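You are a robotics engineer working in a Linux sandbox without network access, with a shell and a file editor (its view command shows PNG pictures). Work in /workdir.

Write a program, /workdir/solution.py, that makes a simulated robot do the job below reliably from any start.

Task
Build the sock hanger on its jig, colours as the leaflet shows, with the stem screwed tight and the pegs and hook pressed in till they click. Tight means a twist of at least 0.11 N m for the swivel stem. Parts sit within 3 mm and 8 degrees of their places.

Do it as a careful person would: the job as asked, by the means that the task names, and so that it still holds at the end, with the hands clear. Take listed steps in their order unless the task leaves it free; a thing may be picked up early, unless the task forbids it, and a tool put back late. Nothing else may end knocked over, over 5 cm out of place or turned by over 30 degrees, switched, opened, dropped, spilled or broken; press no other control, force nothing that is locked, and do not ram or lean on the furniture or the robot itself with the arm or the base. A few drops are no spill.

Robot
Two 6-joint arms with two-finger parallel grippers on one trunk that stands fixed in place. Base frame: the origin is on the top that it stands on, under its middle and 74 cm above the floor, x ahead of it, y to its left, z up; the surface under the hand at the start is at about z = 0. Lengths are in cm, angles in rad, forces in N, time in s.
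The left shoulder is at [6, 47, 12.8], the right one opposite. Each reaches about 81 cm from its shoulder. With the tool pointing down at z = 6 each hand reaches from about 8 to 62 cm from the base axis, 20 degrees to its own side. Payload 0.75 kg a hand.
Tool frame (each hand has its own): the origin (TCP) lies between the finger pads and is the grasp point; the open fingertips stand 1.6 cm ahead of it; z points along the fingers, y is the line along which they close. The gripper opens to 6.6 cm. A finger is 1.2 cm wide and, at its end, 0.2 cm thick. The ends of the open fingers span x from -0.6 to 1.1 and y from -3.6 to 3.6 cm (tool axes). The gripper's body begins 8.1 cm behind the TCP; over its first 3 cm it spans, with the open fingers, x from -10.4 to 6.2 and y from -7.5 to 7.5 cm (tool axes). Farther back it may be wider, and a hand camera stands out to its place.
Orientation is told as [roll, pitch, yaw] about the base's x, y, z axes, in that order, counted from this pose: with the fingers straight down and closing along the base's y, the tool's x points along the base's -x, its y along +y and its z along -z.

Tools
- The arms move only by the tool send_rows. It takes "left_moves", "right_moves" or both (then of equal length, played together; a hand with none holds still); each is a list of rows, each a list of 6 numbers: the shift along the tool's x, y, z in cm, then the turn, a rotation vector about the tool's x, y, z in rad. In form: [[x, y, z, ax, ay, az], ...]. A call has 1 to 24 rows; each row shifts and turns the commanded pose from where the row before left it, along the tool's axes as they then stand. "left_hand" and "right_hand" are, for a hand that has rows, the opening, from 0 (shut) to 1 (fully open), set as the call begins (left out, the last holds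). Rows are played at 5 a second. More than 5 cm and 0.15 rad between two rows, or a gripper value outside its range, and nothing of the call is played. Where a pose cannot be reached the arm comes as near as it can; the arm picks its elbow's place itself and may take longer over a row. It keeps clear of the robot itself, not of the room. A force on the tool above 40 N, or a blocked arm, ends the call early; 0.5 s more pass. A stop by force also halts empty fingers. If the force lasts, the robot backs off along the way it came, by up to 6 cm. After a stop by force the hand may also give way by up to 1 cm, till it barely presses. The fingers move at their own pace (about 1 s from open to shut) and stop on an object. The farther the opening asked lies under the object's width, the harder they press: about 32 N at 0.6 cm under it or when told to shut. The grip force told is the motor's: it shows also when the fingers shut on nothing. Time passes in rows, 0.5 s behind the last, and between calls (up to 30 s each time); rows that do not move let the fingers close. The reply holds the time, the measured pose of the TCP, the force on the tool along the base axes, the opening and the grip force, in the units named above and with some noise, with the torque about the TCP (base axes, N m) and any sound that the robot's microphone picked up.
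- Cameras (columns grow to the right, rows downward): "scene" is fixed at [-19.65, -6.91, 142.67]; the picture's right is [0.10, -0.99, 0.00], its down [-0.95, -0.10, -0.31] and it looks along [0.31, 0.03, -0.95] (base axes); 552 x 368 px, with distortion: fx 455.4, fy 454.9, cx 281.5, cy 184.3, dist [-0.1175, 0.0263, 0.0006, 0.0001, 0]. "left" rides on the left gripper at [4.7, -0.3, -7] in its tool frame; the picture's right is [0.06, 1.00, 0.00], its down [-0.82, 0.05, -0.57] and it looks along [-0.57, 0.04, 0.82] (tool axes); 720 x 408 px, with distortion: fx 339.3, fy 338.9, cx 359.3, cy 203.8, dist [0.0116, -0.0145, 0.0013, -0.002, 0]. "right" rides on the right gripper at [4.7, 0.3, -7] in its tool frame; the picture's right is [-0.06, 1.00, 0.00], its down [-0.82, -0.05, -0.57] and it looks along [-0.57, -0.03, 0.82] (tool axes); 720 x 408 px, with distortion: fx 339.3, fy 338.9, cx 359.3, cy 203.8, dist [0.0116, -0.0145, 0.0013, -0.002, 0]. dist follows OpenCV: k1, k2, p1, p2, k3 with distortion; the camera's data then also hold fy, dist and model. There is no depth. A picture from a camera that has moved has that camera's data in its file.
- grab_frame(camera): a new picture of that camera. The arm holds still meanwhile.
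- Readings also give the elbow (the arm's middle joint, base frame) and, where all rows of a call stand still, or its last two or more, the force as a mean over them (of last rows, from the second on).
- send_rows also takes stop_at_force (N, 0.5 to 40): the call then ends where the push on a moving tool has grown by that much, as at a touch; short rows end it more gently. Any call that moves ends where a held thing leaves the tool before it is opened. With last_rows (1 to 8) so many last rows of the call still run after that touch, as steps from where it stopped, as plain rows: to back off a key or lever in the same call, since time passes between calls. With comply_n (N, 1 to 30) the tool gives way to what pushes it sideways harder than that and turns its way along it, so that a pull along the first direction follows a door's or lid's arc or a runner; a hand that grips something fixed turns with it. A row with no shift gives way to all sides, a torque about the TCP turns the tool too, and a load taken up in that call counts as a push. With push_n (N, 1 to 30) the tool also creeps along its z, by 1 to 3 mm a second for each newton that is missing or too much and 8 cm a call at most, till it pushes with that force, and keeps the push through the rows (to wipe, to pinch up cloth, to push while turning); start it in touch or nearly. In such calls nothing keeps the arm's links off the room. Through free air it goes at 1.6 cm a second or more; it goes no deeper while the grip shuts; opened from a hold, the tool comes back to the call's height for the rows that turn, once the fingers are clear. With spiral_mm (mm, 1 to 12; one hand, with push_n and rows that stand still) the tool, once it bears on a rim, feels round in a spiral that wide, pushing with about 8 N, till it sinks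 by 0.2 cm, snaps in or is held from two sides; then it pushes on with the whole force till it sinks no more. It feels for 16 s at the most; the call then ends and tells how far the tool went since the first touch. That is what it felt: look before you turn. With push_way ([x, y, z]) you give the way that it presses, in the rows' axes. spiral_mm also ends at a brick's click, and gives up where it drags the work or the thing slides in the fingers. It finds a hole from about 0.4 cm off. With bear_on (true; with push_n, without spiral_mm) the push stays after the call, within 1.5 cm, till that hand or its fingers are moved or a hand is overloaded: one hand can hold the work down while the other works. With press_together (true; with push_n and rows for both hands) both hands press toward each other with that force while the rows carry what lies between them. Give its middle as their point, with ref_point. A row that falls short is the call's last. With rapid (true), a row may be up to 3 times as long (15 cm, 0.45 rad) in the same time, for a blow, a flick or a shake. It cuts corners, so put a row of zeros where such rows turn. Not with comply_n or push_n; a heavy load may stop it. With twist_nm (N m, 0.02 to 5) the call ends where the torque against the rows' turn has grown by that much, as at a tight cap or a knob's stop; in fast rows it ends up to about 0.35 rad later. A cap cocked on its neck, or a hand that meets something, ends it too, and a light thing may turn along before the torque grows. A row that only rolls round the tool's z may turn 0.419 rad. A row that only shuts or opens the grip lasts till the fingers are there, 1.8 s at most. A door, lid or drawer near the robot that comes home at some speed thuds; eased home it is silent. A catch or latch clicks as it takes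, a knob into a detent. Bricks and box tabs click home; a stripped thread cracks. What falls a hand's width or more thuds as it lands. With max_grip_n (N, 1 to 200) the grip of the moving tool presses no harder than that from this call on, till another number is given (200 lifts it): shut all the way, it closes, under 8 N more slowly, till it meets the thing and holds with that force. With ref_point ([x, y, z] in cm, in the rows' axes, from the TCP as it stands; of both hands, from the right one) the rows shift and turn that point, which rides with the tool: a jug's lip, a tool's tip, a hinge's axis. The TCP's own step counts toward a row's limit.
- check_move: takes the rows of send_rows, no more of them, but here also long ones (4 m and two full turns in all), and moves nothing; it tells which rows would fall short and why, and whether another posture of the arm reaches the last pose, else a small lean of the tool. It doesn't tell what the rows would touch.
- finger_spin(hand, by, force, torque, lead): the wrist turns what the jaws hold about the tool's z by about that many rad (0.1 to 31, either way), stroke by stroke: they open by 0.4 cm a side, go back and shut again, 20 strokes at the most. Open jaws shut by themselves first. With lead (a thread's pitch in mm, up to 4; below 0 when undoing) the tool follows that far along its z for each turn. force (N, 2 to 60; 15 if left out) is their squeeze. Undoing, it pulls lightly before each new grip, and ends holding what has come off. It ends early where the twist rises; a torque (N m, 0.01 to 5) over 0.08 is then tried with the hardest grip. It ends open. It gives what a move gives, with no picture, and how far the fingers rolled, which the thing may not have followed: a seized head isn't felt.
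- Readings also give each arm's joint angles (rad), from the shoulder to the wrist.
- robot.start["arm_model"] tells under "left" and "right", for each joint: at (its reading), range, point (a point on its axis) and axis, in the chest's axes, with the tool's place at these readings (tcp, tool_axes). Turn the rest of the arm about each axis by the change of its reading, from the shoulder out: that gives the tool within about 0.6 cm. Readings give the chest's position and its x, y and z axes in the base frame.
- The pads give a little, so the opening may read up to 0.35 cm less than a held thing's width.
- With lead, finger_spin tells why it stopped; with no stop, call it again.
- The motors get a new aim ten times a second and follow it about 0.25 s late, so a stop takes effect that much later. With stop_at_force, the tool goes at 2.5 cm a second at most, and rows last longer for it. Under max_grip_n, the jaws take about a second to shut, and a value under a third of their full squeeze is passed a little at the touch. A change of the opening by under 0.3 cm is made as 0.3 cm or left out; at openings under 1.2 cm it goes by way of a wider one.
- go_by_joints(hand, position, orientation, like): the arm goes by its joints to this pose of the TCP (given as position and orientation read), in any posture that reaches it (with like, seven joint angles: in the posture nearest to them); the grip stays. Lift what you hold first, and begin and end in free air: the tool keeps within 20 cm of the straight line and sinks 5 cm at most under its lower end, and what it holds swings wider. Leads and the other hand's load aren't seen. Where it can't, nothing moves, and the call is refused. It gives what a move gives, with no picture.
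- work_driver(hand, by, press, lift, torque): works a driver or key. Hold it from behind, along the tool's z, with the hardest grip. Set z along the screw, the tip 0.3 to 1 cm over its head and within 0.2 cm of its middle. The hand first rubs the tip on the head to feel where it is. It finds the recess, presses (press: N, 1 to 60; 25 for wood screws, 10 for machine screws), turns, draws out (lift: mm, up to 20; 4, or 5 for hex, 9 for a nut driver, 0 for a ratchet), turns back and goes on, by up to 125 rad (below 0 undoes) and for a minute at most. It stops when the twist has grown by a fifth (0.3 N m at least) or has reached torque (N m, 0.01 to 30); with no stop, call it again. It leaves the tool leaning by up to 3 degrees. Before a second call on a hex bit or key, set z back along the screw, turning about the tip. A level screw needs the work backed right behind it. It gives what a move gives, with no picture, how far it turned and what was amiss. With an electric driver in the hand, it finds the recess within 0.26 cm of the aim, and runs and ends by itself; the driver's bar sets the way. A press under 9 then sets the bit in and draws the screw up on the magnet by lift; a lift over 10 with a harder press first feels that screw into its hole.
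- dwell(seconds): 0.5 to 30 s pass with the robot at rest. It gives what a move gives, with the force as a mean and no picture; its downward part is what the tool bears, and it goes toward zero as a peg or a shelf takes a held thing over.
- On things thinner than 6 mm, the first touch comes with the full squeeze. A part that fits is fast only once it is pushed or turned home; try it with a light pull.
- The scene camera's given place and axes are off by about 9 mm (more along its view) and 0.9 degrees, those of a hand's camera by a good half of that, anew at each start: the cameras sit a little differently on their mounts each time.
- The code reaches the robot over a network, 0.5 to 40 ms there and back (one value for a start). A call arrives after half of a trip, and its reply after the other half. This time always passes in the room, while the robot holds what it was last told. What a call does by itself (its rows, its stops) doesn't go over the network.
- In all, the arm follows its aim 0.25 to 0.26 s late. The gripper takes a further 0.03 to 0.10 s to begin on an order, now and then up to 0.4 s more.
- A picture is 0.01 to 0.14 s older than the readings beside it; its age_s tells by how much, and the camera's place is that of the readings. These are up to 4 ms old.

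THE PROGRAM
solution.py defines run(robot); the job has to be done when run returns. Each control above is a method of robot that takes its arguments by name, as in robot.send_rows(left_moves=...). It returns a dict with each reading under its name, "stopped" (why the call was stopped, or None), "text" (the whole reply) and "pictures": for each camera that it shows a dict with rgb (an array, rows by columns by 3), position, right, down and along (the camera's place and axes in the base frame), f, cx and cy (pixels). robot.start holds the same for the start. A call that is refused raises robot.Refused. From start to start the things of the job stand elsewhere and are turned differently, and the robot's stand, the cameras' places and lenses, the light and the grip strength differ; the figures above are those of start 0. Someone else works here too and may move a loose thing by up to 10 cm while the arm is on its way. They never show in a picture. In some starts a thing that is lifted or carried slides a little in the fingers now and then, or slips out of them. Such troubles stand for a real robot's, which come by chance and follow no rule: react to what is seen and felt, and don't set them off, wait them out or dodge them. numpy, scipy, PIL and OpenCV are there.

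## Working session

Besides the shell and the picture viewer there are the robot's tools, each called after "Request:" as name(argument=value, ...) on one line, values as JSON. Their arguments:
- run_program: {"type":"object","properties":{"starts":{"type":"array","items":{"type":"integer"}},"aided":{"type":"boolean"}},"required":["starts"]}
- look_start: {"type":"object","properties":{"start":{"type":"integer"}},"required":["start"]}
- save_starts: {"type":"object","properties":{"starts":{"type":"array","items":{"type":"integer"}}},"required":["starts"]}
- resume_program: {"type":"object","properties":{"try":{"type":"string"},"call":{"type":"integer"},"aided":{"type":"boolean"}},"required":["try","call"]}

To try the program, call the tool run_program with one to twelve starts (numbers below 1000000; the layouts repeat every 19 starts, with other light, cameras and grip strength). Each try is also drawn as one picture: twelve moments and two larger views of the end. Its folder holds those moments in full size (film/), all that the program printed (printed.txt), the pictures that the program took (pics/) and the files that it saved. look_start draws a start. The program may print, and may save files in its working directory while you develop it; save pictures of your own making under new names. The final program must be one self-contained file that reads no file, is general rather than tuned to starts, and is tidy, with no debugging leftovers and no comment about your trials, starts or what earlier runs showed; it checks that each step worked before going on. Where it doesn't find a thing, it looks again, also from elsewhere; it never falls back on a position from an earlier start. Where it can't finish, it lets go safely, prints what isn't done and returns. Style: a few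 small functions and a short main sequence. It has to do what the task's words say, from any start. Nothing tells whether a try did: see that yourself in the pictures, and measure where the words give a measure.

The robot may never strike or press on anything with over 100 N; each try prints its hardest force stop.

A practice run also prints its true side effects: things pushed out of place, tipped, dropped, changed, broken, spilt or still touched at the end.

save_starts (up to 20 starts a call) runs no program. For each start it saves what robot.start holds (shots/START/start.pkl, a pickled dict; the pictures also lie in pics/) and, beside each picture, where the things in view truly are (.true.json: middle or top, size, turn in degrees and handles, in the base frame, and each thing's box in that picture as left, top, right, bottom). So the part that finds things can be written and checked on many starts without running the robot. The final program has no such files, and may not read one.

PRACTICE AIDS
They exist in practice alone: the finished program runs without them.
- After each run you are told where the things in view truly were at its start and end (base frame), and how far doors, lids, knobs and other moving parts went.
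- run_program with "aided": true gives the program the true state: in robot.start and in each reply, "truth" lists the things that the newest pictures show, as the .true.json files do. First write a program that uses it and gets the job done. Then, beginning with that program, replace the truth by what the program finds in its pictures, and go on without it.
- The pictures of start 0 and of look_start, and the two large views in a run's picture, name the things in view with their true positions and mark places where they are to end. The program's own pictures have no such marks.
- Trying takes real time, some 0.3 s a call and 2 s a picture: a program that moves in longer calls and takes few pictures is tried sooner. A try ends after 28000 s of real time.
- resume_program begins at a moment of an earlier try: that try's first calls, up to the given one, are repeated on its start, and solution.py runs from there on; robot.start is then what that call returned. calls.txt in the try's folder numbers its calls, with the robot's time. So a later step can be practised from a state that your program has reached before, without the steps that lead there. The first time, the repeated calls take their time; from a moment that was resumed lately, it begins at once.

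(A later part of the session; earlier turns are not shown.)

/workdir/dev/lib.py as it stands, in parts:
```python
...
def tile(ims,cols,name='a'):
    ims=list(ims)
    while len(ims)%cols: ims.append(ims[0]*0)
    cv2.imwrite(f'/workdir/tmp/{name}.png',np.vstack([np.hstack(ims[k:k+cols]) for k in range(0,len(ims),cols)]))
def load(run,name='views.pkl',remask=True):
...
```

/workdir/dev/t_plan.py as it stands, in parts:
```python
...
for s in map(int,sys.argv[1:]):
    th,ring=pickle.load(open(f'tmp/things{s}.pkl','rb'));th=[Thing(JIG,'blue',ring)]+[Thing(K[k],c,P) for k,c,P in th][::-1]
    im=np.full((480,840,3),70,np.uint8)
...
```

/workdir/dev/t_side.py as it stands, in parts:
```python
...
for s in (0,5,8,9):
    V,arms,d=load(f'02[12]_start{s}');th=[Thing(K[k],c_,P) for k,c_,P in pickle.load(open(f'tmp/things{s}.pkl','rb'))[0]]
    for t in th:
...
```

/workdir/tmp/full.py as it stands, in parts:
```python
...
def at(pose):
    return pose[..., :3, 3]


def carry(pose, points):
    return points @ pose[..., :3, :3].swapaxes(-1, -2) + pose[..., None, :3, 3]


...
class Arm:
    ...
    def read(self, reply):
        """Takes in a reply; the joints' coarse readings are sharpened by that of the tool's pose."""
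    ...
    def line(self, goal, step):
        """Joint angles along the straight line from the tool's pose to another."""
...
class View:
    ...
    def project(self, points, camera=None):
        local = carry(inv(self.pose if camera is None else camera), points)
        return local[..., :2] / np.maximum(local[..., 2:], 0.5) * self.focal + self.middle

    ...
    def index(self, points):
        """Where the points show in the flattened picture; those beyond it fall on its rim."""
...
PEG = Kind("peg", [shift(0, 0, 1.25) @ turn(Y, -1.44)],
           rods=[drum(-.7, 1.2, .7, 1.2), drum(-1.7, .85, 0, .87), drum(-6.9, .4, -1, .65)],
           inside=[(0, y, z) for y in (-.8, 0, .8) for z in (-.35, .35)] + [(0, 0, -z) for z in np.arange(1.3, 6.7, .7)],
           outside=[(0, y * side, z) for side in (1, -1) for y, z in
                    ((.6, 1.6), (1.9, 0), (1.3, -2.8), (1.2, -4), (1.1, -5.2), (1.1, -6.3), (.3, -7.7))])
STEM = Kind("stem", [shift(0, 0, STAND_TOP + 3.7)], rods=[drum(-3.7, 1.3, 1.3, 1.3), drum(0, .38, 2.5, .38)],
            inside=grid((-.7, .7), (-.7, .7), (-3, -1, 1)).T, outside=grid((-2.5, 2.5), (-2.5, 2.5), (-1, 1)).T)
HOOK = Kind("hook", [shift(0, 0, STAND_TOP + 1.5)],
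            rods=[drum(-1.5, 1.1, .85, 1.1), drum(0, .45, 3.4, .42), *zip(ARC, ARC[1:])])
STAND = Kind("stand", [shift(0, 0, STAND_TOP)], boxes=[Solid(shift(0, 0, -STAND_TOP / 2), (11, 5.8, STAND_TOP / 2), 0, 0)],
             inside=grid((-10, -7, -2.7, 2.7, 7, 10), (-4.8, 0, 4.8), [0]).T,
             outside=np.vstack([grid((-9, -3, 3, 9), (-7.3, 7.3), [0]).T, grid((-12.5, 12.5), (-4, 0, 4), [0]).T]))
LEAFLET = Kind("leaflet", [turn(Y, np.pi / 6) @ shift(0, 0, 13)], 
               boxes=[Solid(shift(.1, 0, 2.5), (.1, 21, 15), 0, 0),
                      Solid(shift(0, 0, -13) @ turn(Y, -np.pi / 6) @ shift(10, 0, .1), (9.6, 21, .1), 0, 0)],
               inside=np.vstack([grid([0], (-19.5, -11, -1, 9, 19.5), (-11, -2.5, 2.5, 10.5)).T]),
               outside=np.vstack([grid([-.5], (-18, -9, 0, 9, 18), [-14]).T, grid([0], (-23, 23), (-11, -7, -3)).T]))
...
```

View /workdir/tmp/b.png

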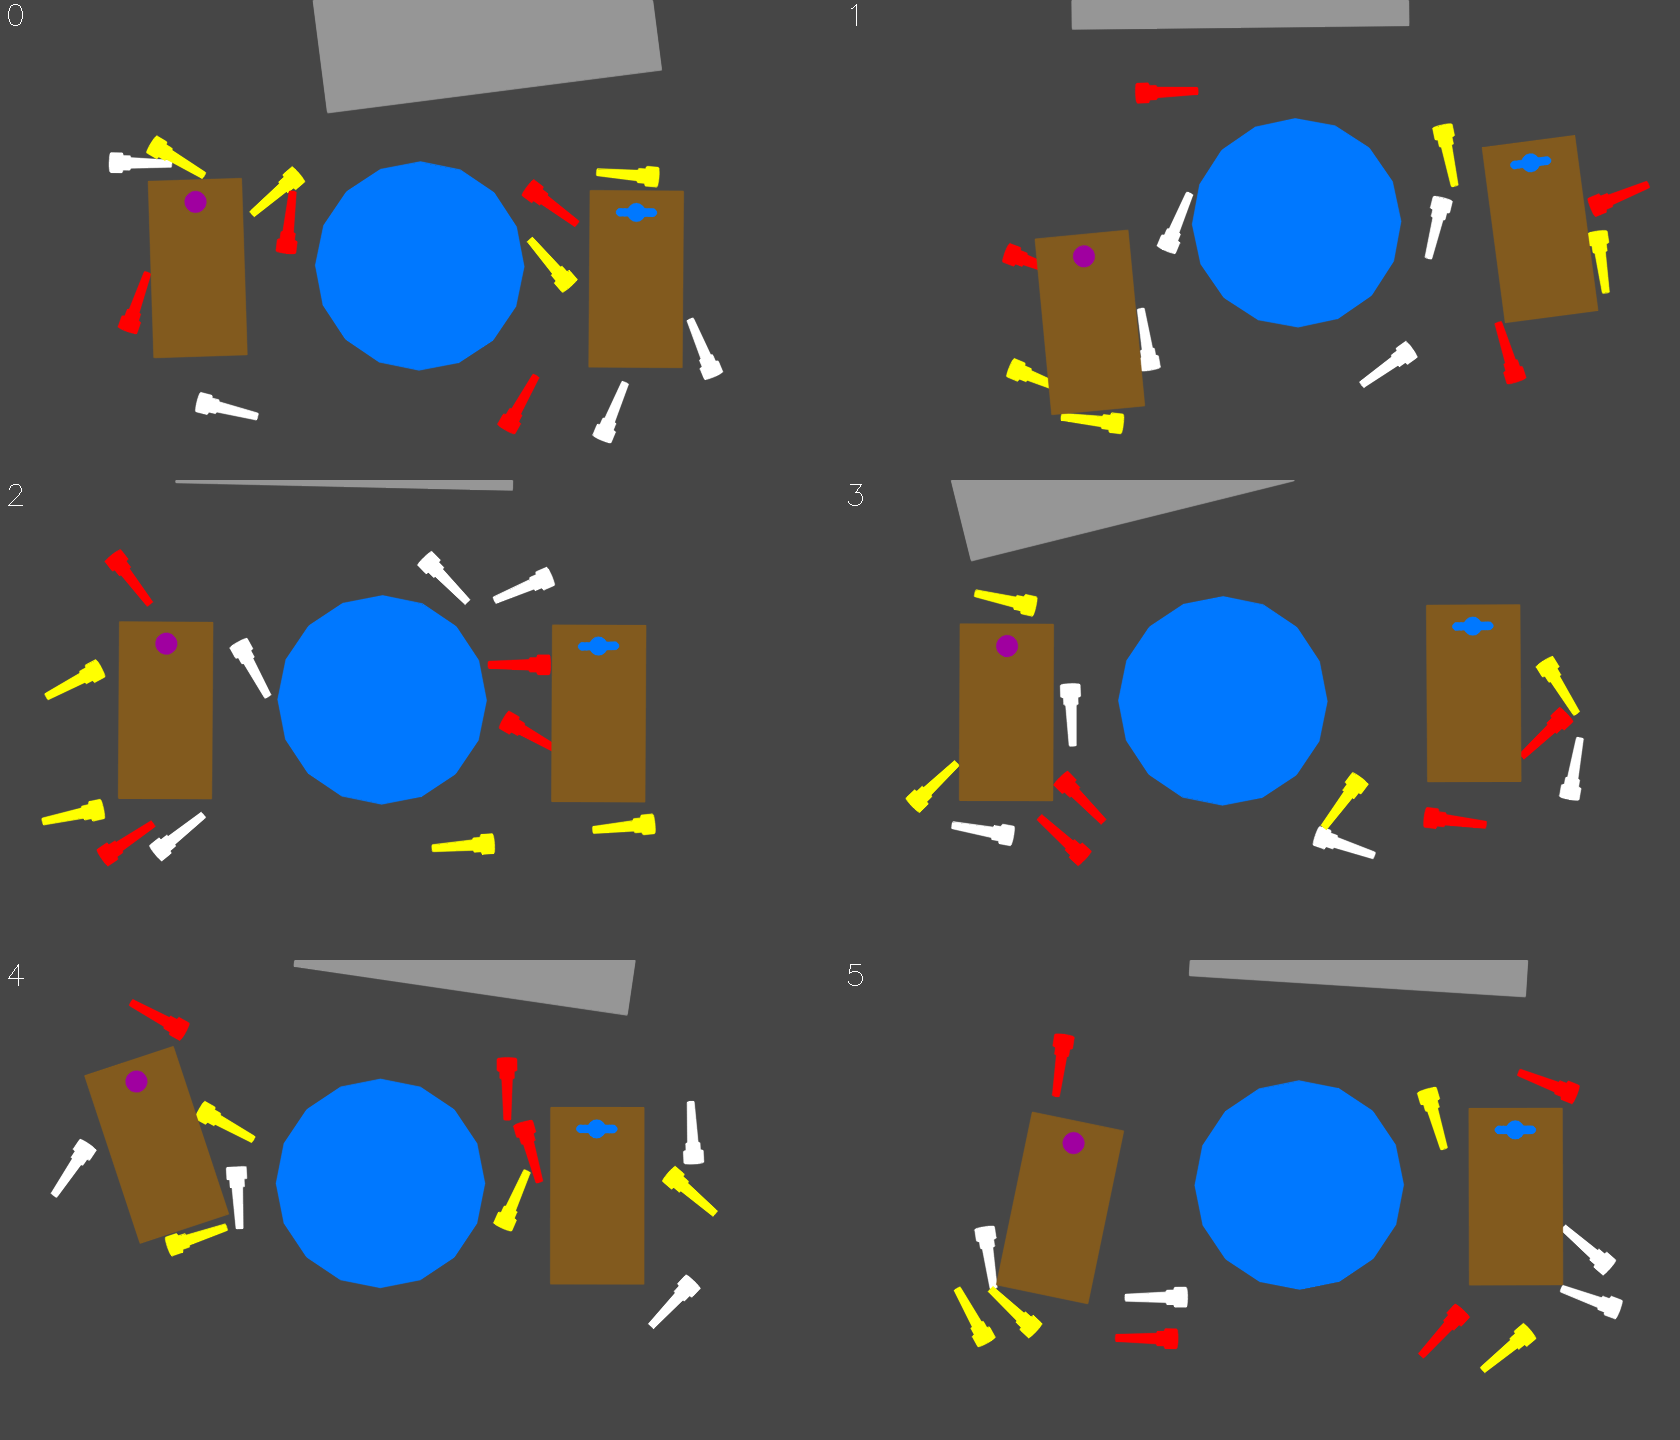

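View /workdir/tmp/a.png

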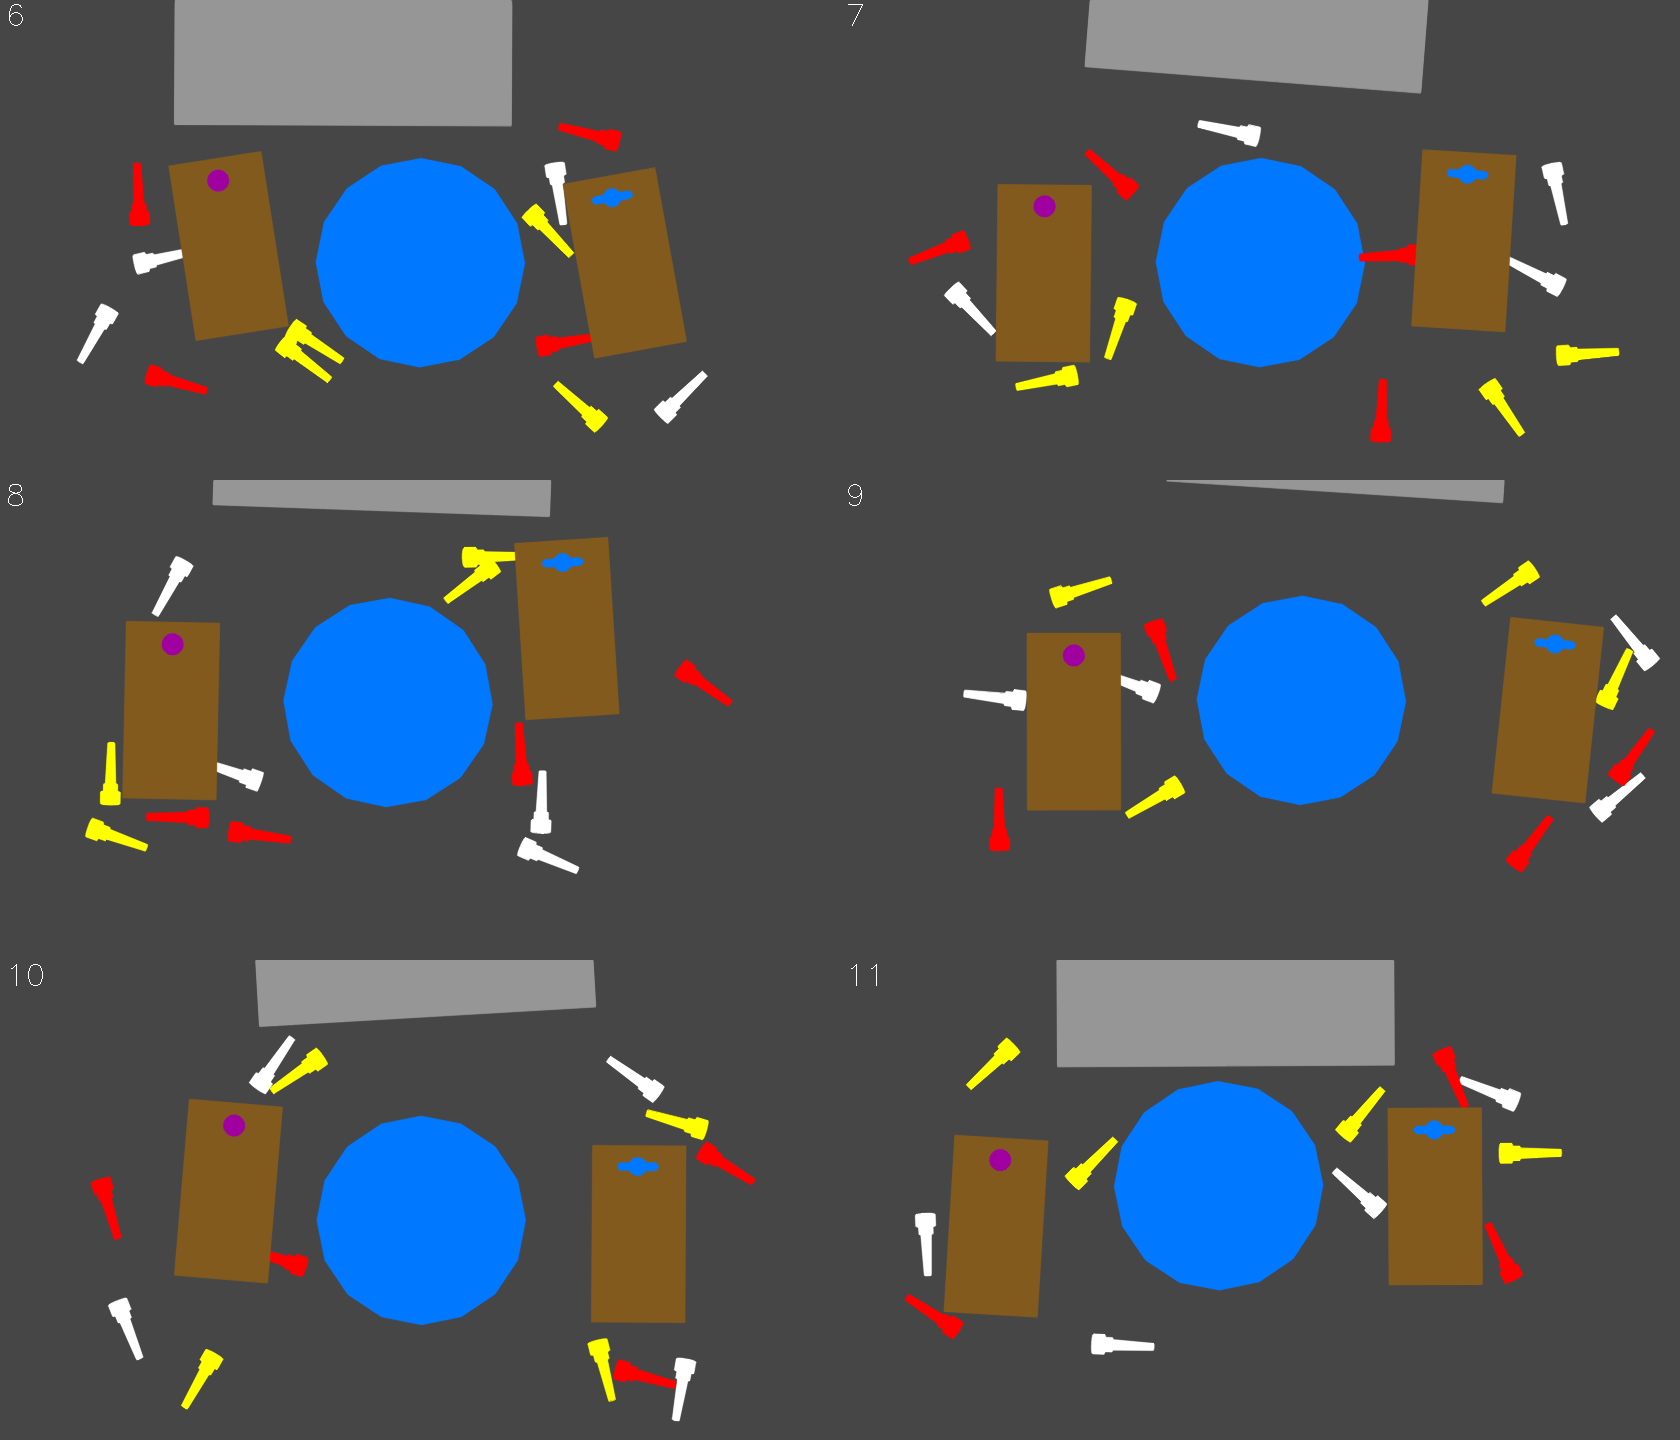

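```bash
cd /workdir && for r in 011 012 013 014 015; do echo == $r; ls runs/${r}_start0 | tr '\n' ' '; echo; done; cut -c1-230 runs/015_start0/out.txt | tail -42; cat dev/e6.py | head -40
```

```text
== 011
calls.txt film film.png log.pkl out.txt pics printed.txt solution.py 
== 012
calls.txt film film.png log.pkl out.txt pics printed.txt solution.py 
== 013
calls.txt film film.png log.pkl out.txt pics printed.txt solution.py 
== 014
calls.txt film film.png log.pkl out.txt pics printed.txt solution.py 
== 015
calls.txt film film.png log.pkl out.txt pics printed.txt solution.py 
1 39.2 left cross [30.86 12.28 23.89] q [-0.13 -0.09  0.17] lag [  2.   5.  15. -24. -16.  24.] F [1.0, -0.3, 2.7] w 2.23 32.8  
2 40.7 left  [30.34 12.12 17.32] q [-0.02 -0.37  0.07] lag [  8.  18.  19.   2. -32.   2.] F [0.7, -0.5, 1.4] w 2.23 31.9  
3 42.1 left settle [30.39 12.07 16.74] q [ 0.   -0.4   0.06] lag [  2.  11.  14.   3. -16.  -7.] F [0.9, -0.5, 3.1] w 2.23 31.9  
4 43.2 left settle [30.54 12.32 16.72] q [ 0.02 -0.38  0.03] lag [ -3.  -1.  -1.  -9. -17.   9.] F [0.0, -0.7, -2.9] w 2.23 32.5  
5 pic right hover [('hanging peg', [31.1, 11.8, 13.0], 1, 124.0)]
6 45.4 left  [30.62 12.06 13.99] q [ 0.01 -0.54  0.03] lag [  1.  16.  15.  -0. -16.   1.] F [-0.5, 0.0, 3.1] w 2.23 32.5  
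7 pic right in [('hanging peg', [31.2, 11.5, 10.3], 1, 123.0)]
8 46.3 left grip [30.52 11.99 13.86] q [ 0.   -0.54  0.04] lag [  1.  12.  15.  11. -15.  -7.] F [0.3, -1.0, 2.1] w 3.42 0.1  
9 pic right released [('hanging peg', [31.2, 11.5, 10.3], 0, 123.0)]
10 47.7 left  [30.5  12.31 18.17] q [-0.04 -0.31  0.08] lag [  9.  -7.  -4.  28.  -8. -18.] F [0.0, -0.3, -2.6] w 3.42 0.1  
11 pic right up [('hanging peg', [31.2, 11.5, 10.3], 0, 123.0)]
12 49.1 left  [30.28 12.07 22.74] q [-0.05 -0.15  0.12] lag [  2.  -5.  -8. -19.  -4.  18.] F [0.9, -0.1, -3.0] w 3.42 0.0  
13 52.3 left cross [31.36 11.42 20.54] q [0.07 1.61 0.34] lag [ 1.  1.  5.  3. -5.  3.] F [-3.0, 4.0, -2.7] w 0.87 0.0  
14 53.8 left  [31.1  11.46 14.76] q [0.07 1.41 0.35] lag [  2.   6.  22.   1. -13.  -0.] F [1.9, -1.4, 3.9] w 0.87 0.5  
15 57.2 left settle [31.21 11.41 12.79] q [0.08 1.38 0.32] lag [ -5.   0.  27.   4. -20. -10.] F [-1.8, 0.9, 4.0] w 0.87 0.3  
16 58.1 left settle [31.3  11.44 12.81] q [0.08 1.37 0.32] lag [ -1. -15.  29.   4. -20.  -8.] F [3.0, -2.8, 3.3] w 0.87 0.0  
17 pic right above [('hanging peg', [31.2, 11.5, 7.5], 1, 122.0)]
18 59.2 left press [31.31 11.36 12.2 ] q [0.08 1.34 0.32] lag [ -1.  -1.  34.   1. -25.  -4.] F [-0.1, -1.3, 10.3] w 0.87 0.1  
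19 60.1 left press [31.23 11.35 11.98] q [0.09 1.32 0.32] lag [ -2.   6.  31.   0. -23.  -4.] F [-0.1, -1.7, 10.9] w 0.87 0.1  
20 61.0 left press [31.3  11.33 11.81] q [0.08 1.31 0.32] lag [ -2.  11.  31.   4. -21.  -3.] F [1.0, 0.5, 14.4] w 0.87 0.8  
21 pic right press [('hanging peg', [31.0, 11.5, 6.5], 4, 121.0)]
22 62.0 left press [31.29 11.35 11.58] q [0.08 1.3  0.31] lag [ -2.  15.  32.   3. -24.  -1.] F [-0.6, 0.8, 11.3] w 0.87 1.0  
23 62.9 left press [31.25 11.39 11.35] q [0.08 1.29 0.31] lag [ -2.  17.  34.   2. -30.  -2.] F [-1.3, 1.8, 16.3] w 0.87 0.7  ['heard: snap']
24 63.9 left press [31.22 11.42 11.31] q [0.08 1.28 0.31] lag [ -2.  27.  31.   2. -30.  -1.] F [-3.2, 4.2, 20.2] w 0.87 0.5  
25 pic right press [('hanging peg', [31.1, 11.5, 6.0], 0, 120.0)]
26 64.8 left press [31.21 11.42 11.3 ] q [0.08 1.28 0.31] lag [ -2.  32.  38.   2. -41.  -1.] F [-5.2, 7.3, 26.7] w 0.87 0.6  
27 65.8 left press [31.21 11.42 11.29] q [0.08 1.28 0.31] lag [ -2.  39.  42.   3. -48.  -1.] F [-6.5, 8.4, 31.2] w 0.87 0.6  
28 66.9 left  [31.09 11.66 14.89] q [0.08 1.45 0.32] lag [ -1. -20.   4.   2.  -6.  -2.] F [-0.3, 1.1, -1.7] w 0.87 0.1  
29 pic right end [('hanging peg', [31.1, 11.5, 6.0], 0, 119.0)]
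def peg_truth(r,near):
    P=[t for t in r['truth'] if t['name']=='hanging peg'];return min(P,key=lambda t:np.linalg.norm(np.array(t['centre'][:2])-near[:2]))
def job(robot,L,R):
    R.go([28,-30,30],DOWN);L.go([18,24,26],DOWN)
    h=heading(np.radians(-103));ax=h*.99-UP*.139;top=np.array([12.9,23.8,.8])-3.8*ax
    Rt=frame(-UP,h);head=top+.7*ax;g=np.array([.2,0,.9]);p=head-Rt@g
    L.go(p+UP*14,Rt,hand=4);L.line(p+UP*4,Rt);L.settle(p+UP*4,Rt,n=2)
    L.line(p,Rt,step=.6);L.settle(p,Rt,n=2);L.grip(0);L.snap('shut')
    L.line(p+UP*12);L.snap('lifted')
    h=heading(np.radians(90));ax=h*.99-UP*.139;head=np.array([9,16,1.28]);top=head-.7*ax;Rt=frame(-UP,h);p=head-Rt@g
    R.go(*look_at(np.array([16,0,14.]),head+[0,1,-1],UP))
    L.go(p+UP*12,Rt);L.snap('carried');L.line(p+UP*2,Rt);L.snap('2cm');R.snap('2cm')
    for z in (1,.6,.3,.1,-.1,-.3,-.6):
        L.line(p+UP*z,Rt,step=.2);L.snap(str(z));R.snap(str(z))
```

```bash
cd /workdir && cat > dev/t_tmp.py <<'E'
exec(open('dev/lib.py').read())
V,arms,d=load('02[12]_start4');V2,_,_=load('02[12]_start11')
tile([v.rgb[...,::-1] for v in (V[23],V[28],V[30],V2[28],V2[29],V2[37])],2)
E
OMP_NUM_THREADS=1 python dev/t_tmp.py; cut -c1-200 runs/019_start0/out.txt | grep -v pic | tail -32
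```

```text
(no output)
```

View /workdir/tmp/a.png

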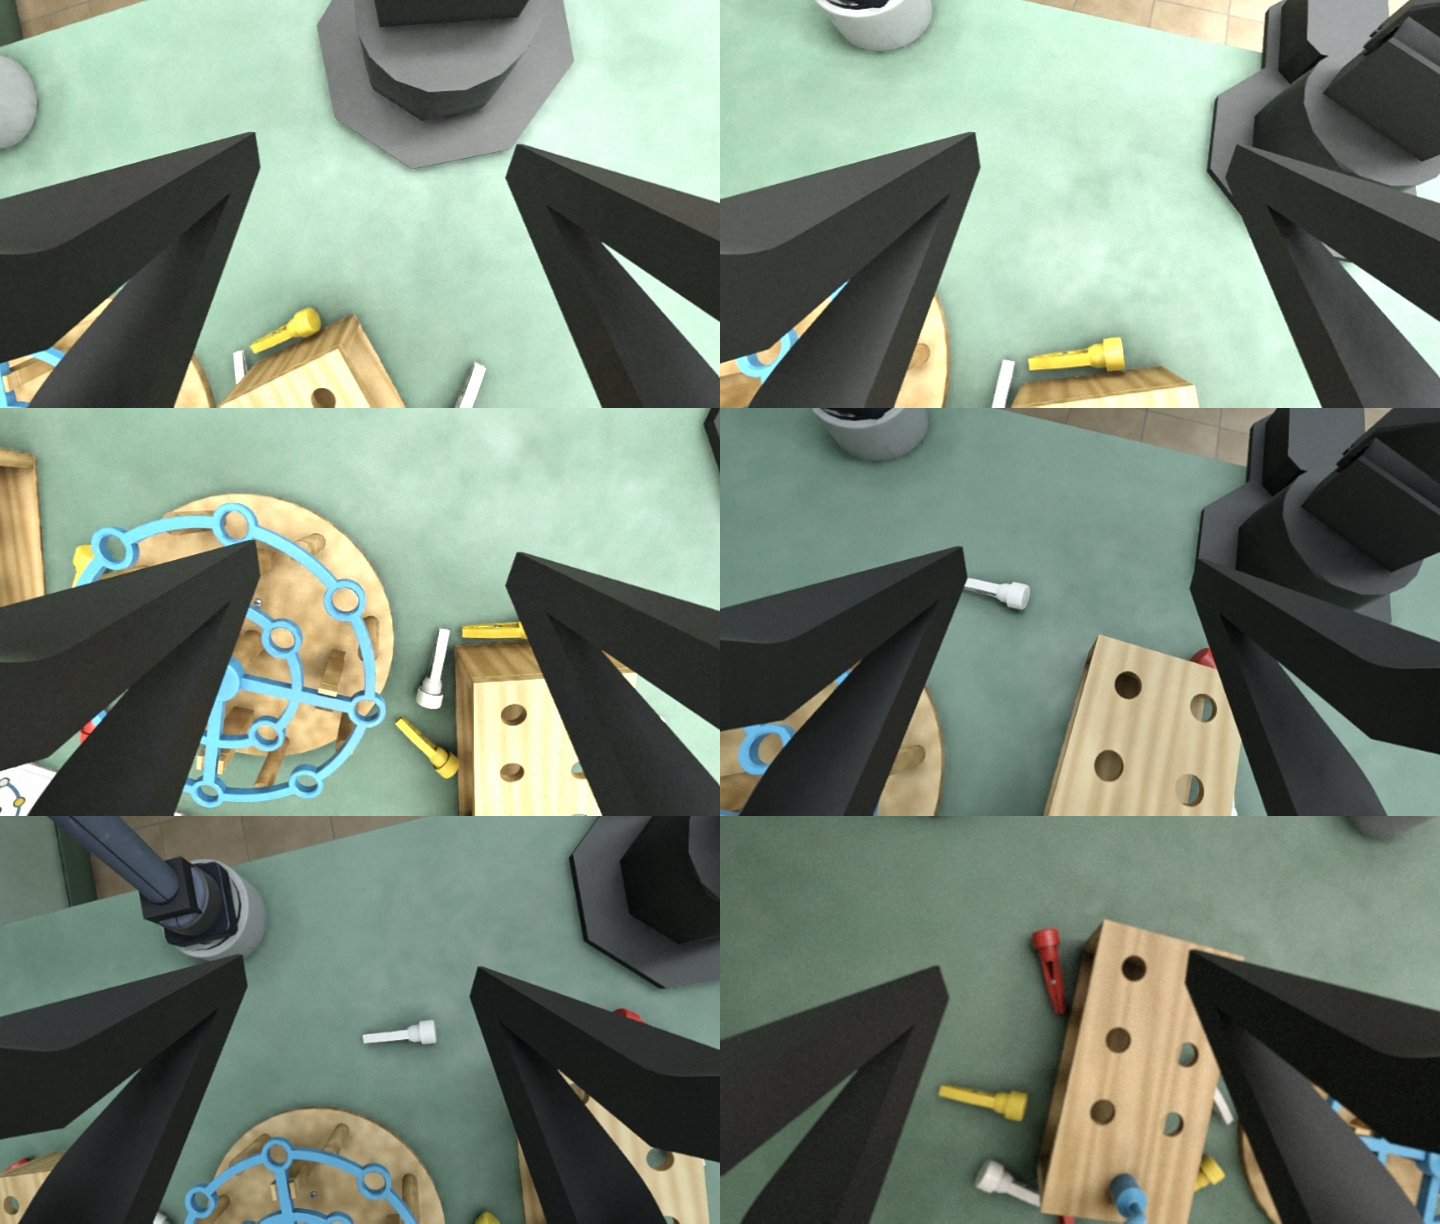

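```bash
cd /workdir && cat > dev/t_tmp.py <<'E'
exec(open('dev/lib.py').read())
K={k.name:k for k in (PEG,STEM,HOOK,STAND,LEAFLET)};ims=[]
for s in (1,9,6):
    V,arms,d=load(f'02[12]_start{s}');th,ring=pickle.load(open(f'tmp/things{s}.pkl','rb'))
    best=[]
    for k,c,P in th:
        if k!='stand': continue
        for sg in (1,-1):
            y,z=np.meshgrid(np.arange(-12,12,.03),np.arange(.6,-8.4,-.03));pts=carry(P,np.c_[y.ravel(),0*y.ravel()+5.8*sg,z.ravel()])
            for v in V[2:]:
                dd=carry(inv(P),at(v.pose)[None])[0]-[0,5.8*sg,-3.7]
                seen=np.take(v.clear,v.index(pts[::97])).mean()
                best.append((seen*dd[1]*sg/norm(dd)**2,v,pts,y.shape))
    _,v,pts,sh=max(best,key=lambda b:b[0]);px=v.project(pts).astype(np.float32).reshape(*sh,2)
    im=cv2.remap(v.rgb[...,::-1],px[...,0],px[...,1],cv2.INTER_CUBIC)
    for zz in range(0,9): cv2.line(im,(0,int((8-zz)/.03)),(20,int((8-zz)/.03)),(255,0,255));
    ims.append(im)
tile(ims,1)
E
OMP_NUM_THREADS=1 python dev/t_tmp.py; for r in 017 018 019; do echo $r; ls runs/${r}_start0; done; tail -30 runs/019_start0/printed.txt | cut -c1-200; grep -l "torque" runs/01*/out.txt
```

```text
017
calls.txt
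film
film.png
log.pkl
out.txt
printed.txt
solution.py
018
calls.txt
film
film.png
log.pkl
out.txt
pics
printed.txt
solution.py
019
calls.txt
film
film.png
log.pkl
out.txt
printed.txt
solution.py
Traceback (most recent call last):
  File "solution.py", line 88, in run
    try: job(robot,Arm(robot,'left',np.array(XL)),Arm(robot,'right',np.array(XR)))
         ~~~^^^^^^^^^^^^^^^^^^^^^^^^^^^^^^^^^^^^^^^^^^^^^^^^^^^^^^^^^^^^^^^^^^^^^^
  File "solution.py", line 94, in job
    c=np.array([31,0,0.]);L.line(c+UP*22,step=2)
                          ~~~~~~^^^^^^^^^^^^^^^^
  File "solution.py", line 72, in line
    Q=[s.solve(p+(p2-p)*i/n,R@rv(w*i/n)) for i in range(1,n+1)];assert all(q is not None for q in Q),('unreachable',p2)
                                                                       ~~~^^^^^^^^^^^^^^^^^^^^^^^^^^
AssertionError: ('unreachable', array([31.,  0., 22.]))
runs/018_start0/out.txt
```

View /workdir/tmp/a.png

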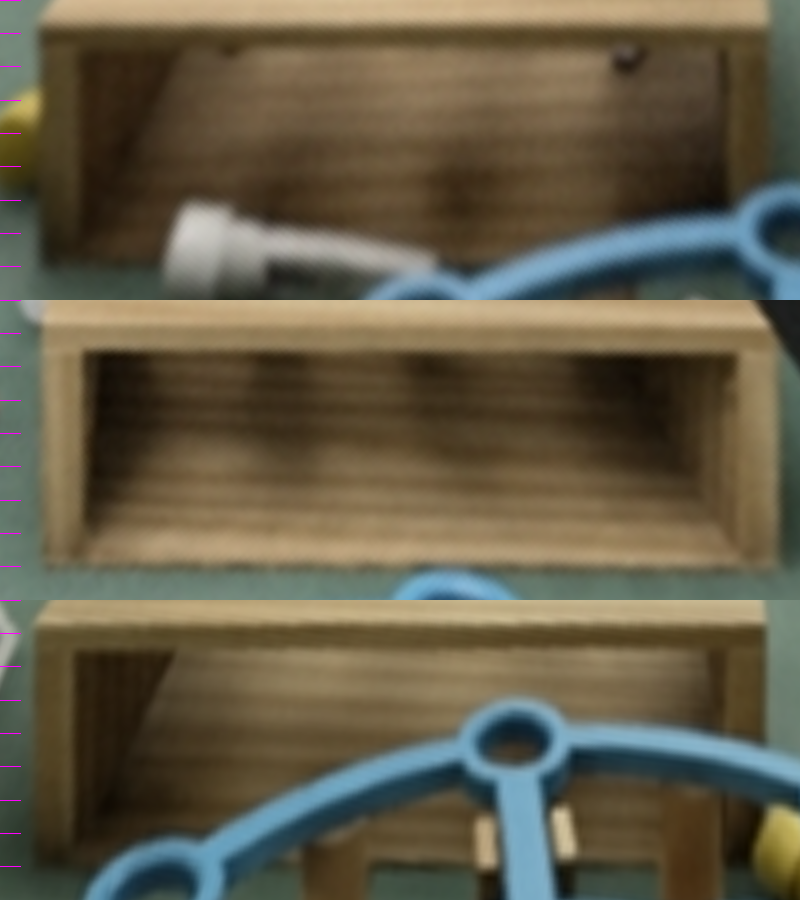

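```bash
cd /workdir && cut -c1-190 runs/018_start0/out.txt | tail -50; cat dev/e8.py; cut -c1-200 runs/020_start0/out.txt | grep -v pic | tail -14; cat dev/t_leaf.py | head -30
```

```text
69 pic right turned [('swivel stem', [30.9, 0.1, 12.1], 0, -115.0), ('hanger ring', [30.9, 0.1, 8.9], 0, -90.0)]
70 217.2 left turn [30.95 -0.16 13.41] q [ 0.08  1.61 -0.19] lag [-2.  1. -7. -5. -2. 43.] F [2.0, -4.7, 0.9] w 2.44 32.4  
   torque [0.01, 0.23, 0.08] None
71 pic right turned [('swivel stem', [30.9, 0.1, 12.1], 0, -143.0), ('hanger ring', [30.9, 0.1, 8.9], 0, -90.0)]
72 222.5 left turn [30.89 -0.17 13.38] q [ 0.08  1.61 -0.67] lag [-3.  1. -8. -5. -2. 41.] F [1.2, -2.9, 0.4] w 2.44 31.9  
   torque [-0.03, 0.17, 0.08] None
73 pic right turned [('swivel stem', [30.9, 0.1, 12.1], 0, -170.0), ('hanger ring', [31.0, 0.1, 8.9], 0, -90.0)]
74 227.9 left turn [30.88 -0.15 13.37] q [ 0.08  1.61 -1.15] lag [ -4.   3. -11.  -3.   0.  46.] F [2.6, -4.4, 0.2] w 2.44 32.4  
   torque [-0.02, 0.15, 0.07] None
75 pic right turned [('swivel stem', [31.0, 0.1, 12.1], 0, 162.0), ('hanger ring', [31.0, 0.1, 8.9], 0, -90.0)]
76 233.3 left turn [30.9  -0.1  13.48] q [ 0.08  1.62 -1.63] lag [-3.  2. -5. -3. -7. 46.] F [-1.8, 1.3, 0.2] w 2.44 32.1  
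   torque [-0.05, 0.06, 0.09] None
77 pic right turned [('swivel stem', [31.0, 0.0, 12.2], 0, 134.0), ('hanger ring', [31.1, 0.1, 9.0], 0, -90.0)]
78 238.6 left turn [30.91 -0.04 13.4 ] q [ 0.08  1.61 -2.11] lag [ -2.   3. -10.  -3.  -5.  47.] F [-3.6, 4.3, 1.2] w 2.44 32.3  
   torque [-0.19, 0.01, 0.11] None
79 pic right turned [('swivel stem', [31.1, 0.0, 12.1], 0, 107.0), ('hanger ring', [31.1, 0.1, 9.0], 0, -90.0)]
80 244.0 left turn [30.92 -0.01 13.39] q [ 0.08  1.62 -2.59] lag [-3.  1. -8. -0. -8. 49.] F [-1.0, 0.9, -0.4] w 2.44 32.1  
   torque [0.07, 0.04, 0.07] None
81 pic right turned [('swivel stem', [31.1, 0.0, 12.1], 0, 79.0), ('hanger ring', [31.1, 0.0, 9.0], 0, -90.0)]
82 245.0 left grip [30.87 -0.07 13.39] q [ 0.08  1.62 -2.6 ] lag [-3.  1. -6. -4. -8. 58.] F [-0.8, 1.0, 0.3] w 3.65 0.1  
83 248.3 left turn [30.89 -0.01 13.45] q [0.08 1.62 2.69] lag [ -2.   2.  -7.  -3. -10.  69.] F [-1.4, 1.8, -1.6] w 3.65 0.1  
   torque [0.01, -0.01, -0.03] None
84 249.2 left grip [30.94  0.02 13.46] q [0.08 1.62 2.7 ] lag [ -2.   1.  -5.  -2. -11.  61.] F [-3.7, 5.0, -0.7] w 2.44 31.9  
85 pic right shut [('swivel stem', [31.0, 0.0, 12.0], 0, 79.0), ('hanger ring', [31.0, 0.0, 8.9], 0, -90.0)]
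86 256.6 left turn [31.03 -0.09 13.47] q [0.08 1.61 2.22] lag [-1.  2. -7. -3. -3. 55.] F [1.5, -2.1, -0.5] w 2.44 31.8  
   torque [0.05, 0.08, 0.07] None
87 pic right turned [('swivel stem', [31.0, -0.1, 12.0], 0, 53.0), ('hanger ring', [31.0, -0.1, 8.9], 0, -90.0)]
88 262.0 left turn [31.   -0.02 13.44] q [0.08 1.62 1.74] lag [-1.  1. -5. -2. -8. 53.] F [-2.5, 3.9, -0.6] w 2.44 32.0  
   torque [-0.13, -0.11, 0.03] None
89 pic right turned [('swivel stem', [31.0, 0.0, 12.0], 0, 25.0), ('hanger ring', [31.0, 0.0, 8.9], 0, -90.0)]
90 267.3 left turn [30.98 -0.03 13.49] q [0.08 1.62 1.26] lag [-1.  2. -5. -3. -8. 56.] F [-1.0, 1.3, -1.0] w 2.44 31.6  
   torque [0.0, -0.03, 0.08] None
91 pic right turned [('swivel stem', [30.9, 0.0, 12.0], 0, -2.0), ('hanger ring', [30.9, 0.1, 9.0], 0, -90.0)]
92 272.8 left turn [30.98 -0.06 13.41] q [0.08 1.61 0.78] lag [-1.  1. -7. -4. -5. 54.] F [-0.5, 0.2, 0.3] w 2.44 31.9  
   torque [-0.09, 0.08, 0.09] None
93 pic right turned [('swivel stem', [30.9, 0.0, 12.0], 0, -30.0), ('hanger ring', [30.9, 0.1, 8.9], 0, -90.0)]
94 278.2 left turn [30.97 -0.1  13.57] q [0.08 1.63 0.3 ] lag [ -2.  -3.   6.  -4. -17.  61.] F [-3.5, 6.5, -1.0] w 2.44 31.7  
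   torque [-0.09, -0.11, 0.08] None
95 pic right turned [('swivel stem', [30.9, 0.0, 12.1], 0, -58.0), ('hanger ring', [30.9, 0.1, 9.1], 0, -90.0)]
96 289.1 left turn [30.94 -0.06 13.43] q [ 0.08  1.61 -0.18] lag [ -2.   3. -10.  -3.  -3.  53.] F [-1.8, 3.0, 0.2] w 2.44 31.4  
   torque [-0.07, -0.14, 0.26] None
97 pic right turned [('swivel stem', [30.9, 0.1, 12.0], 0, -84.0), ('hanger ring', [30.9, 0.0, 9.0], 0, -90.0)]
98 294.8 left turn [30.97 -0.04 13.45] q [ 0.08  1.61 -0.45] lag [0. 0. 0. 0. 0. 0.] F [-2.9, 3.5, 0.2] w 2.44 31.5 stopped in row 14 (left hand): the torque grew by the amount asked; the co
   torque [-0.09, -0.04, 0.07] None
99 pic right turned [('swivel stem', [31.0, 0.0, 12.0], 0, -91.0), ('hanger ring', [31.0, 0.0, 9.0], 0, -90.0)]
100 296.0 left creep [30.97 -0.04 13.45] q [ 0.08  1.62 -0.44] lag [ -0.  -2.   3.   1.  -3. -22.] F [-2.9, 4.4, 0.4] w 2.44 31.9  
   torque [-0.07, -0.1, 0.44]
101 pic right tight [('swivel stem', [31.0, 0.0, 12.0], 0, -91.0), ('hanger ring', [31.0, 0.0, 9.0], 0, -90.0)]
102 296.9 left grip [30.92  0.02 13.47] q [ 0.08  1.62 -0.46] lag [-0. -1.  2. -0. -6. -8.] F [-3.3, 4.7, -1.5] w 3.65 0.0  
103 pic right end [('swivel stem', [31.0, 0.0, 11.9], 0, -91.0), ('hanger ring', [31.0, 0.0, 8.9], 0, -90.0)]
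def job(robot,L,R):
    a=np.array([.95,0,.31]);t=np.array([-.5,0,.7]);eye=np.array([31,11.5,8.4])
    f=unit([25,-35.5,0]);Ri=frame(-UP,-f)@frame(a,[1,0,0]).T
    def at(z): return eye+UP*(7.6+z)-Ri@t
    L.go(at(8),Ri,flip=True,tag='cross');L.line(at(1.2),Ri);L.settle(at(1.2),Ri,n=2);R.snap('hover')
    L.line(at(-2.2),Ri,step=.5);R.snap('in')
    L.grip(3.4);R.snap('released');L.line(at(3),Ri);R.snap('up')
    L.line(at(7),Ri)
    L.go(eye+UP*12,DOWN@rz(.6),hand=.8,tag='cross');L.line(eye+UP*6);L.settle(eye+UP*4.5-DOWN@rz(.6)@[.2,0,0],DOWN@rz(.6),n=2);R.snap('above')
    p0,R0=L.pose();lag=L.aim-L.q
    for k in range(1,16):
        L.play([L.solve(p0-UP*(1+.4*k),R0)+lag]*2,tag='press')
        if k%3==0: R.snap('press')
        if L.r['stopped'] or L.r['left_wrist_force'][2]>30: break
    L.play([L.solve(p0-UP*3,R0)+lag,L.solve(p0,R0)+lag,L.solve(p0+UP*3,R0)+lag]);R.snap('end')
33 354.2 right press [31.04 -0.08 17.05] q [-0.03  1.03 -0.03] lag [ 2. -4.  7. -6.  0. -2.] F [0.8, 3.2, 1.0] w 2.06 31.7  
35 355.1 right press [31.03 -0.08 16.81] q [-0.03  1.02 -0.03] lag [ 2. -4.  8. -6. -1. -2.] F [0.1, 0.9, 0.7] w 2.06 31.7  
37 356.1 right press [31.05 -0.04 16.71] q [-0.03  1.02 -0.03] lag [ 2. -3. 12. -6. -4. -2.] F [-0.1, 1.3, 1.9] w 2.06 31.6  
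39 357.1 right press [31.06  0.   16.53] q [-0.03  1.   -0.03] lag [ 1. -0. 12. -6. -0. -3.] F [1.1, 0.9, 5.7] w 2.06 32.1  
41 358.0 right press [31.07  0.05 16.5 ] q [-0.03  0.99 -0.03] lag [ 1.  2. 15. -5. -2. -3.] F [-0.1, 0.9, 9.0] w 2.06 32.1  
43 359.0 right press [31.06  0.05 16.5 ] q [-0.03  0.98 -0.03] lag [ 1.  8. 15. -5. -1. -3.] F [0.8, 2.0, 10.4] w 2.06 32.1  
45 359.9 right press [31.06  0.04 16.5 ] q [-0.03  0.97 -0.03] lag [ 1. 15. 13. -6.  3. -0.] F [0.3, 0.5, 10.2] w 2.06 32.2  
47 360.9 right press [31.06  0.05 16.49] q [-0.03  0.96 -0.03] lag [ 0. 19. 14. -4.  2. -3.] F [-0.9, -0.6, 12.1] w 2.06 31.6  
49 361.9 right press [31.08  0.08 16.49] q [-0.03  0.96 -0.03] lag [ 1. 22. 19. -6. -2. -1.] F [-1.0, -2.4, 13.0] w 2.06 32.0  
51 362.8 right press [31.07  0.08 16.48] q [-0.03  0.95 -0.03] lag [ 0. 27. 20. -4. -3. -3.] F [-1.4, -2.7, 16.6] w 2.06 31.8  
53 363.8 right press [31.09  0.12 16.48] q [-0.03  0.94 -0.03] lag [ 0. 32. 21. -5. -3. -1.] F [-2.5, -5.0, 17.3] w 2.06 32.0  
55 364.8 right press [31.05  0.1  16.35] q [-0.03  0.93 -0.03] lag [-0. 35. 22. -5. -6. -2.] F [-3.1, -6.6, 19.2] w 2.06 32.3  ['heard: snap']
57 365.9 right grip [31.06  0.06 15.19] q [-0.03  0.93 -0.03] lag [ 0. 16. 17. -5. -4. -1.] F [-1.6, -4.0, 10.8] w 4.35 0.1  
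58 368.7 right  [30.83 -0.32 26.35] q [-0.03  1.36 -0.04] lag [-1. -1. -5. -4. -4. -1.] F [-1.8, -5.8, -2.7] w 4.35 0.1  
exec(open('dev/lib.py').read())
V,arms,d=load('022_start11');W=d['ring']@inv(shift(36,5,0))
def rect(v,T,st=.06):
    b,a=np.meshgrid(np.arange(33,-2,-st),np.arange(24,-24,-st),indexing='ij')
    P=carry(T,np.stack([0*a,a,b],-1));return cv2.remap(v.rgb,v.project(P).astype(np.float32),None,1),v.sample(v.clear,P)>0
from scipy.optimize import minimize
def pose(x): return W@shift(x[0],4,0)@turn(Y,x[1])
def cost(x):
    R=[rect(v,pose(x),.15) for v in V[3:]];c=n=0
    G=[(lambda g:g-cv2.GaussianBlur(g,(0,0),6))(cv2.GaussianBlur(np.log(r[0][...,0]+10.).astype(np.float32),(0,0),1))*r[1] for r in R]
    G=np.array(G)[:,35:200,30:290];return -(G.sum(0)**2-(G**2).sum(0)).mean()
best=min([(cost([x,a]),x,a) for x in np.arange(49,54,.5) for a in np.arange(.35,.75,.05)]);print(best)
r=minimize(cost,best[1:],method='Nelder-Mead',options=dict(maxfev=50));print(r.x,np.degrees(r.x[1]))
R=[rect(v,pose(r.x),.04) for v in V[3:]]
w=[m*1./norm(at(v.pose)-[58,4,12])**6 for v,(i,m) in zip(V[3:],R)]
im=(sum(i*k[...,None] for (i,m),k in zip(R,w))/(sum(w)[...,None]+1e-20)).astype(np.uint8)[...,::-1].copy()
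for a in range(-24,25,2): cv2.putText(im,str(a),(int((24-a)/.04),870),0,.4,(0,0,255));cv2.line(im,(int((24-a)/.04),850),(int((24-a)/.04),860),(0,0,255))
for b in range(0,33,2): cv2.putText(im,str(b),(12,int((33-b)/.04)),0,.4,(0,0,255));cv2.line(im,(0,int((33-b)/.04)),(10,int((33-b)/.04)),(0,0,255))
cv2.imwrite('tmp/a.png',im)
```

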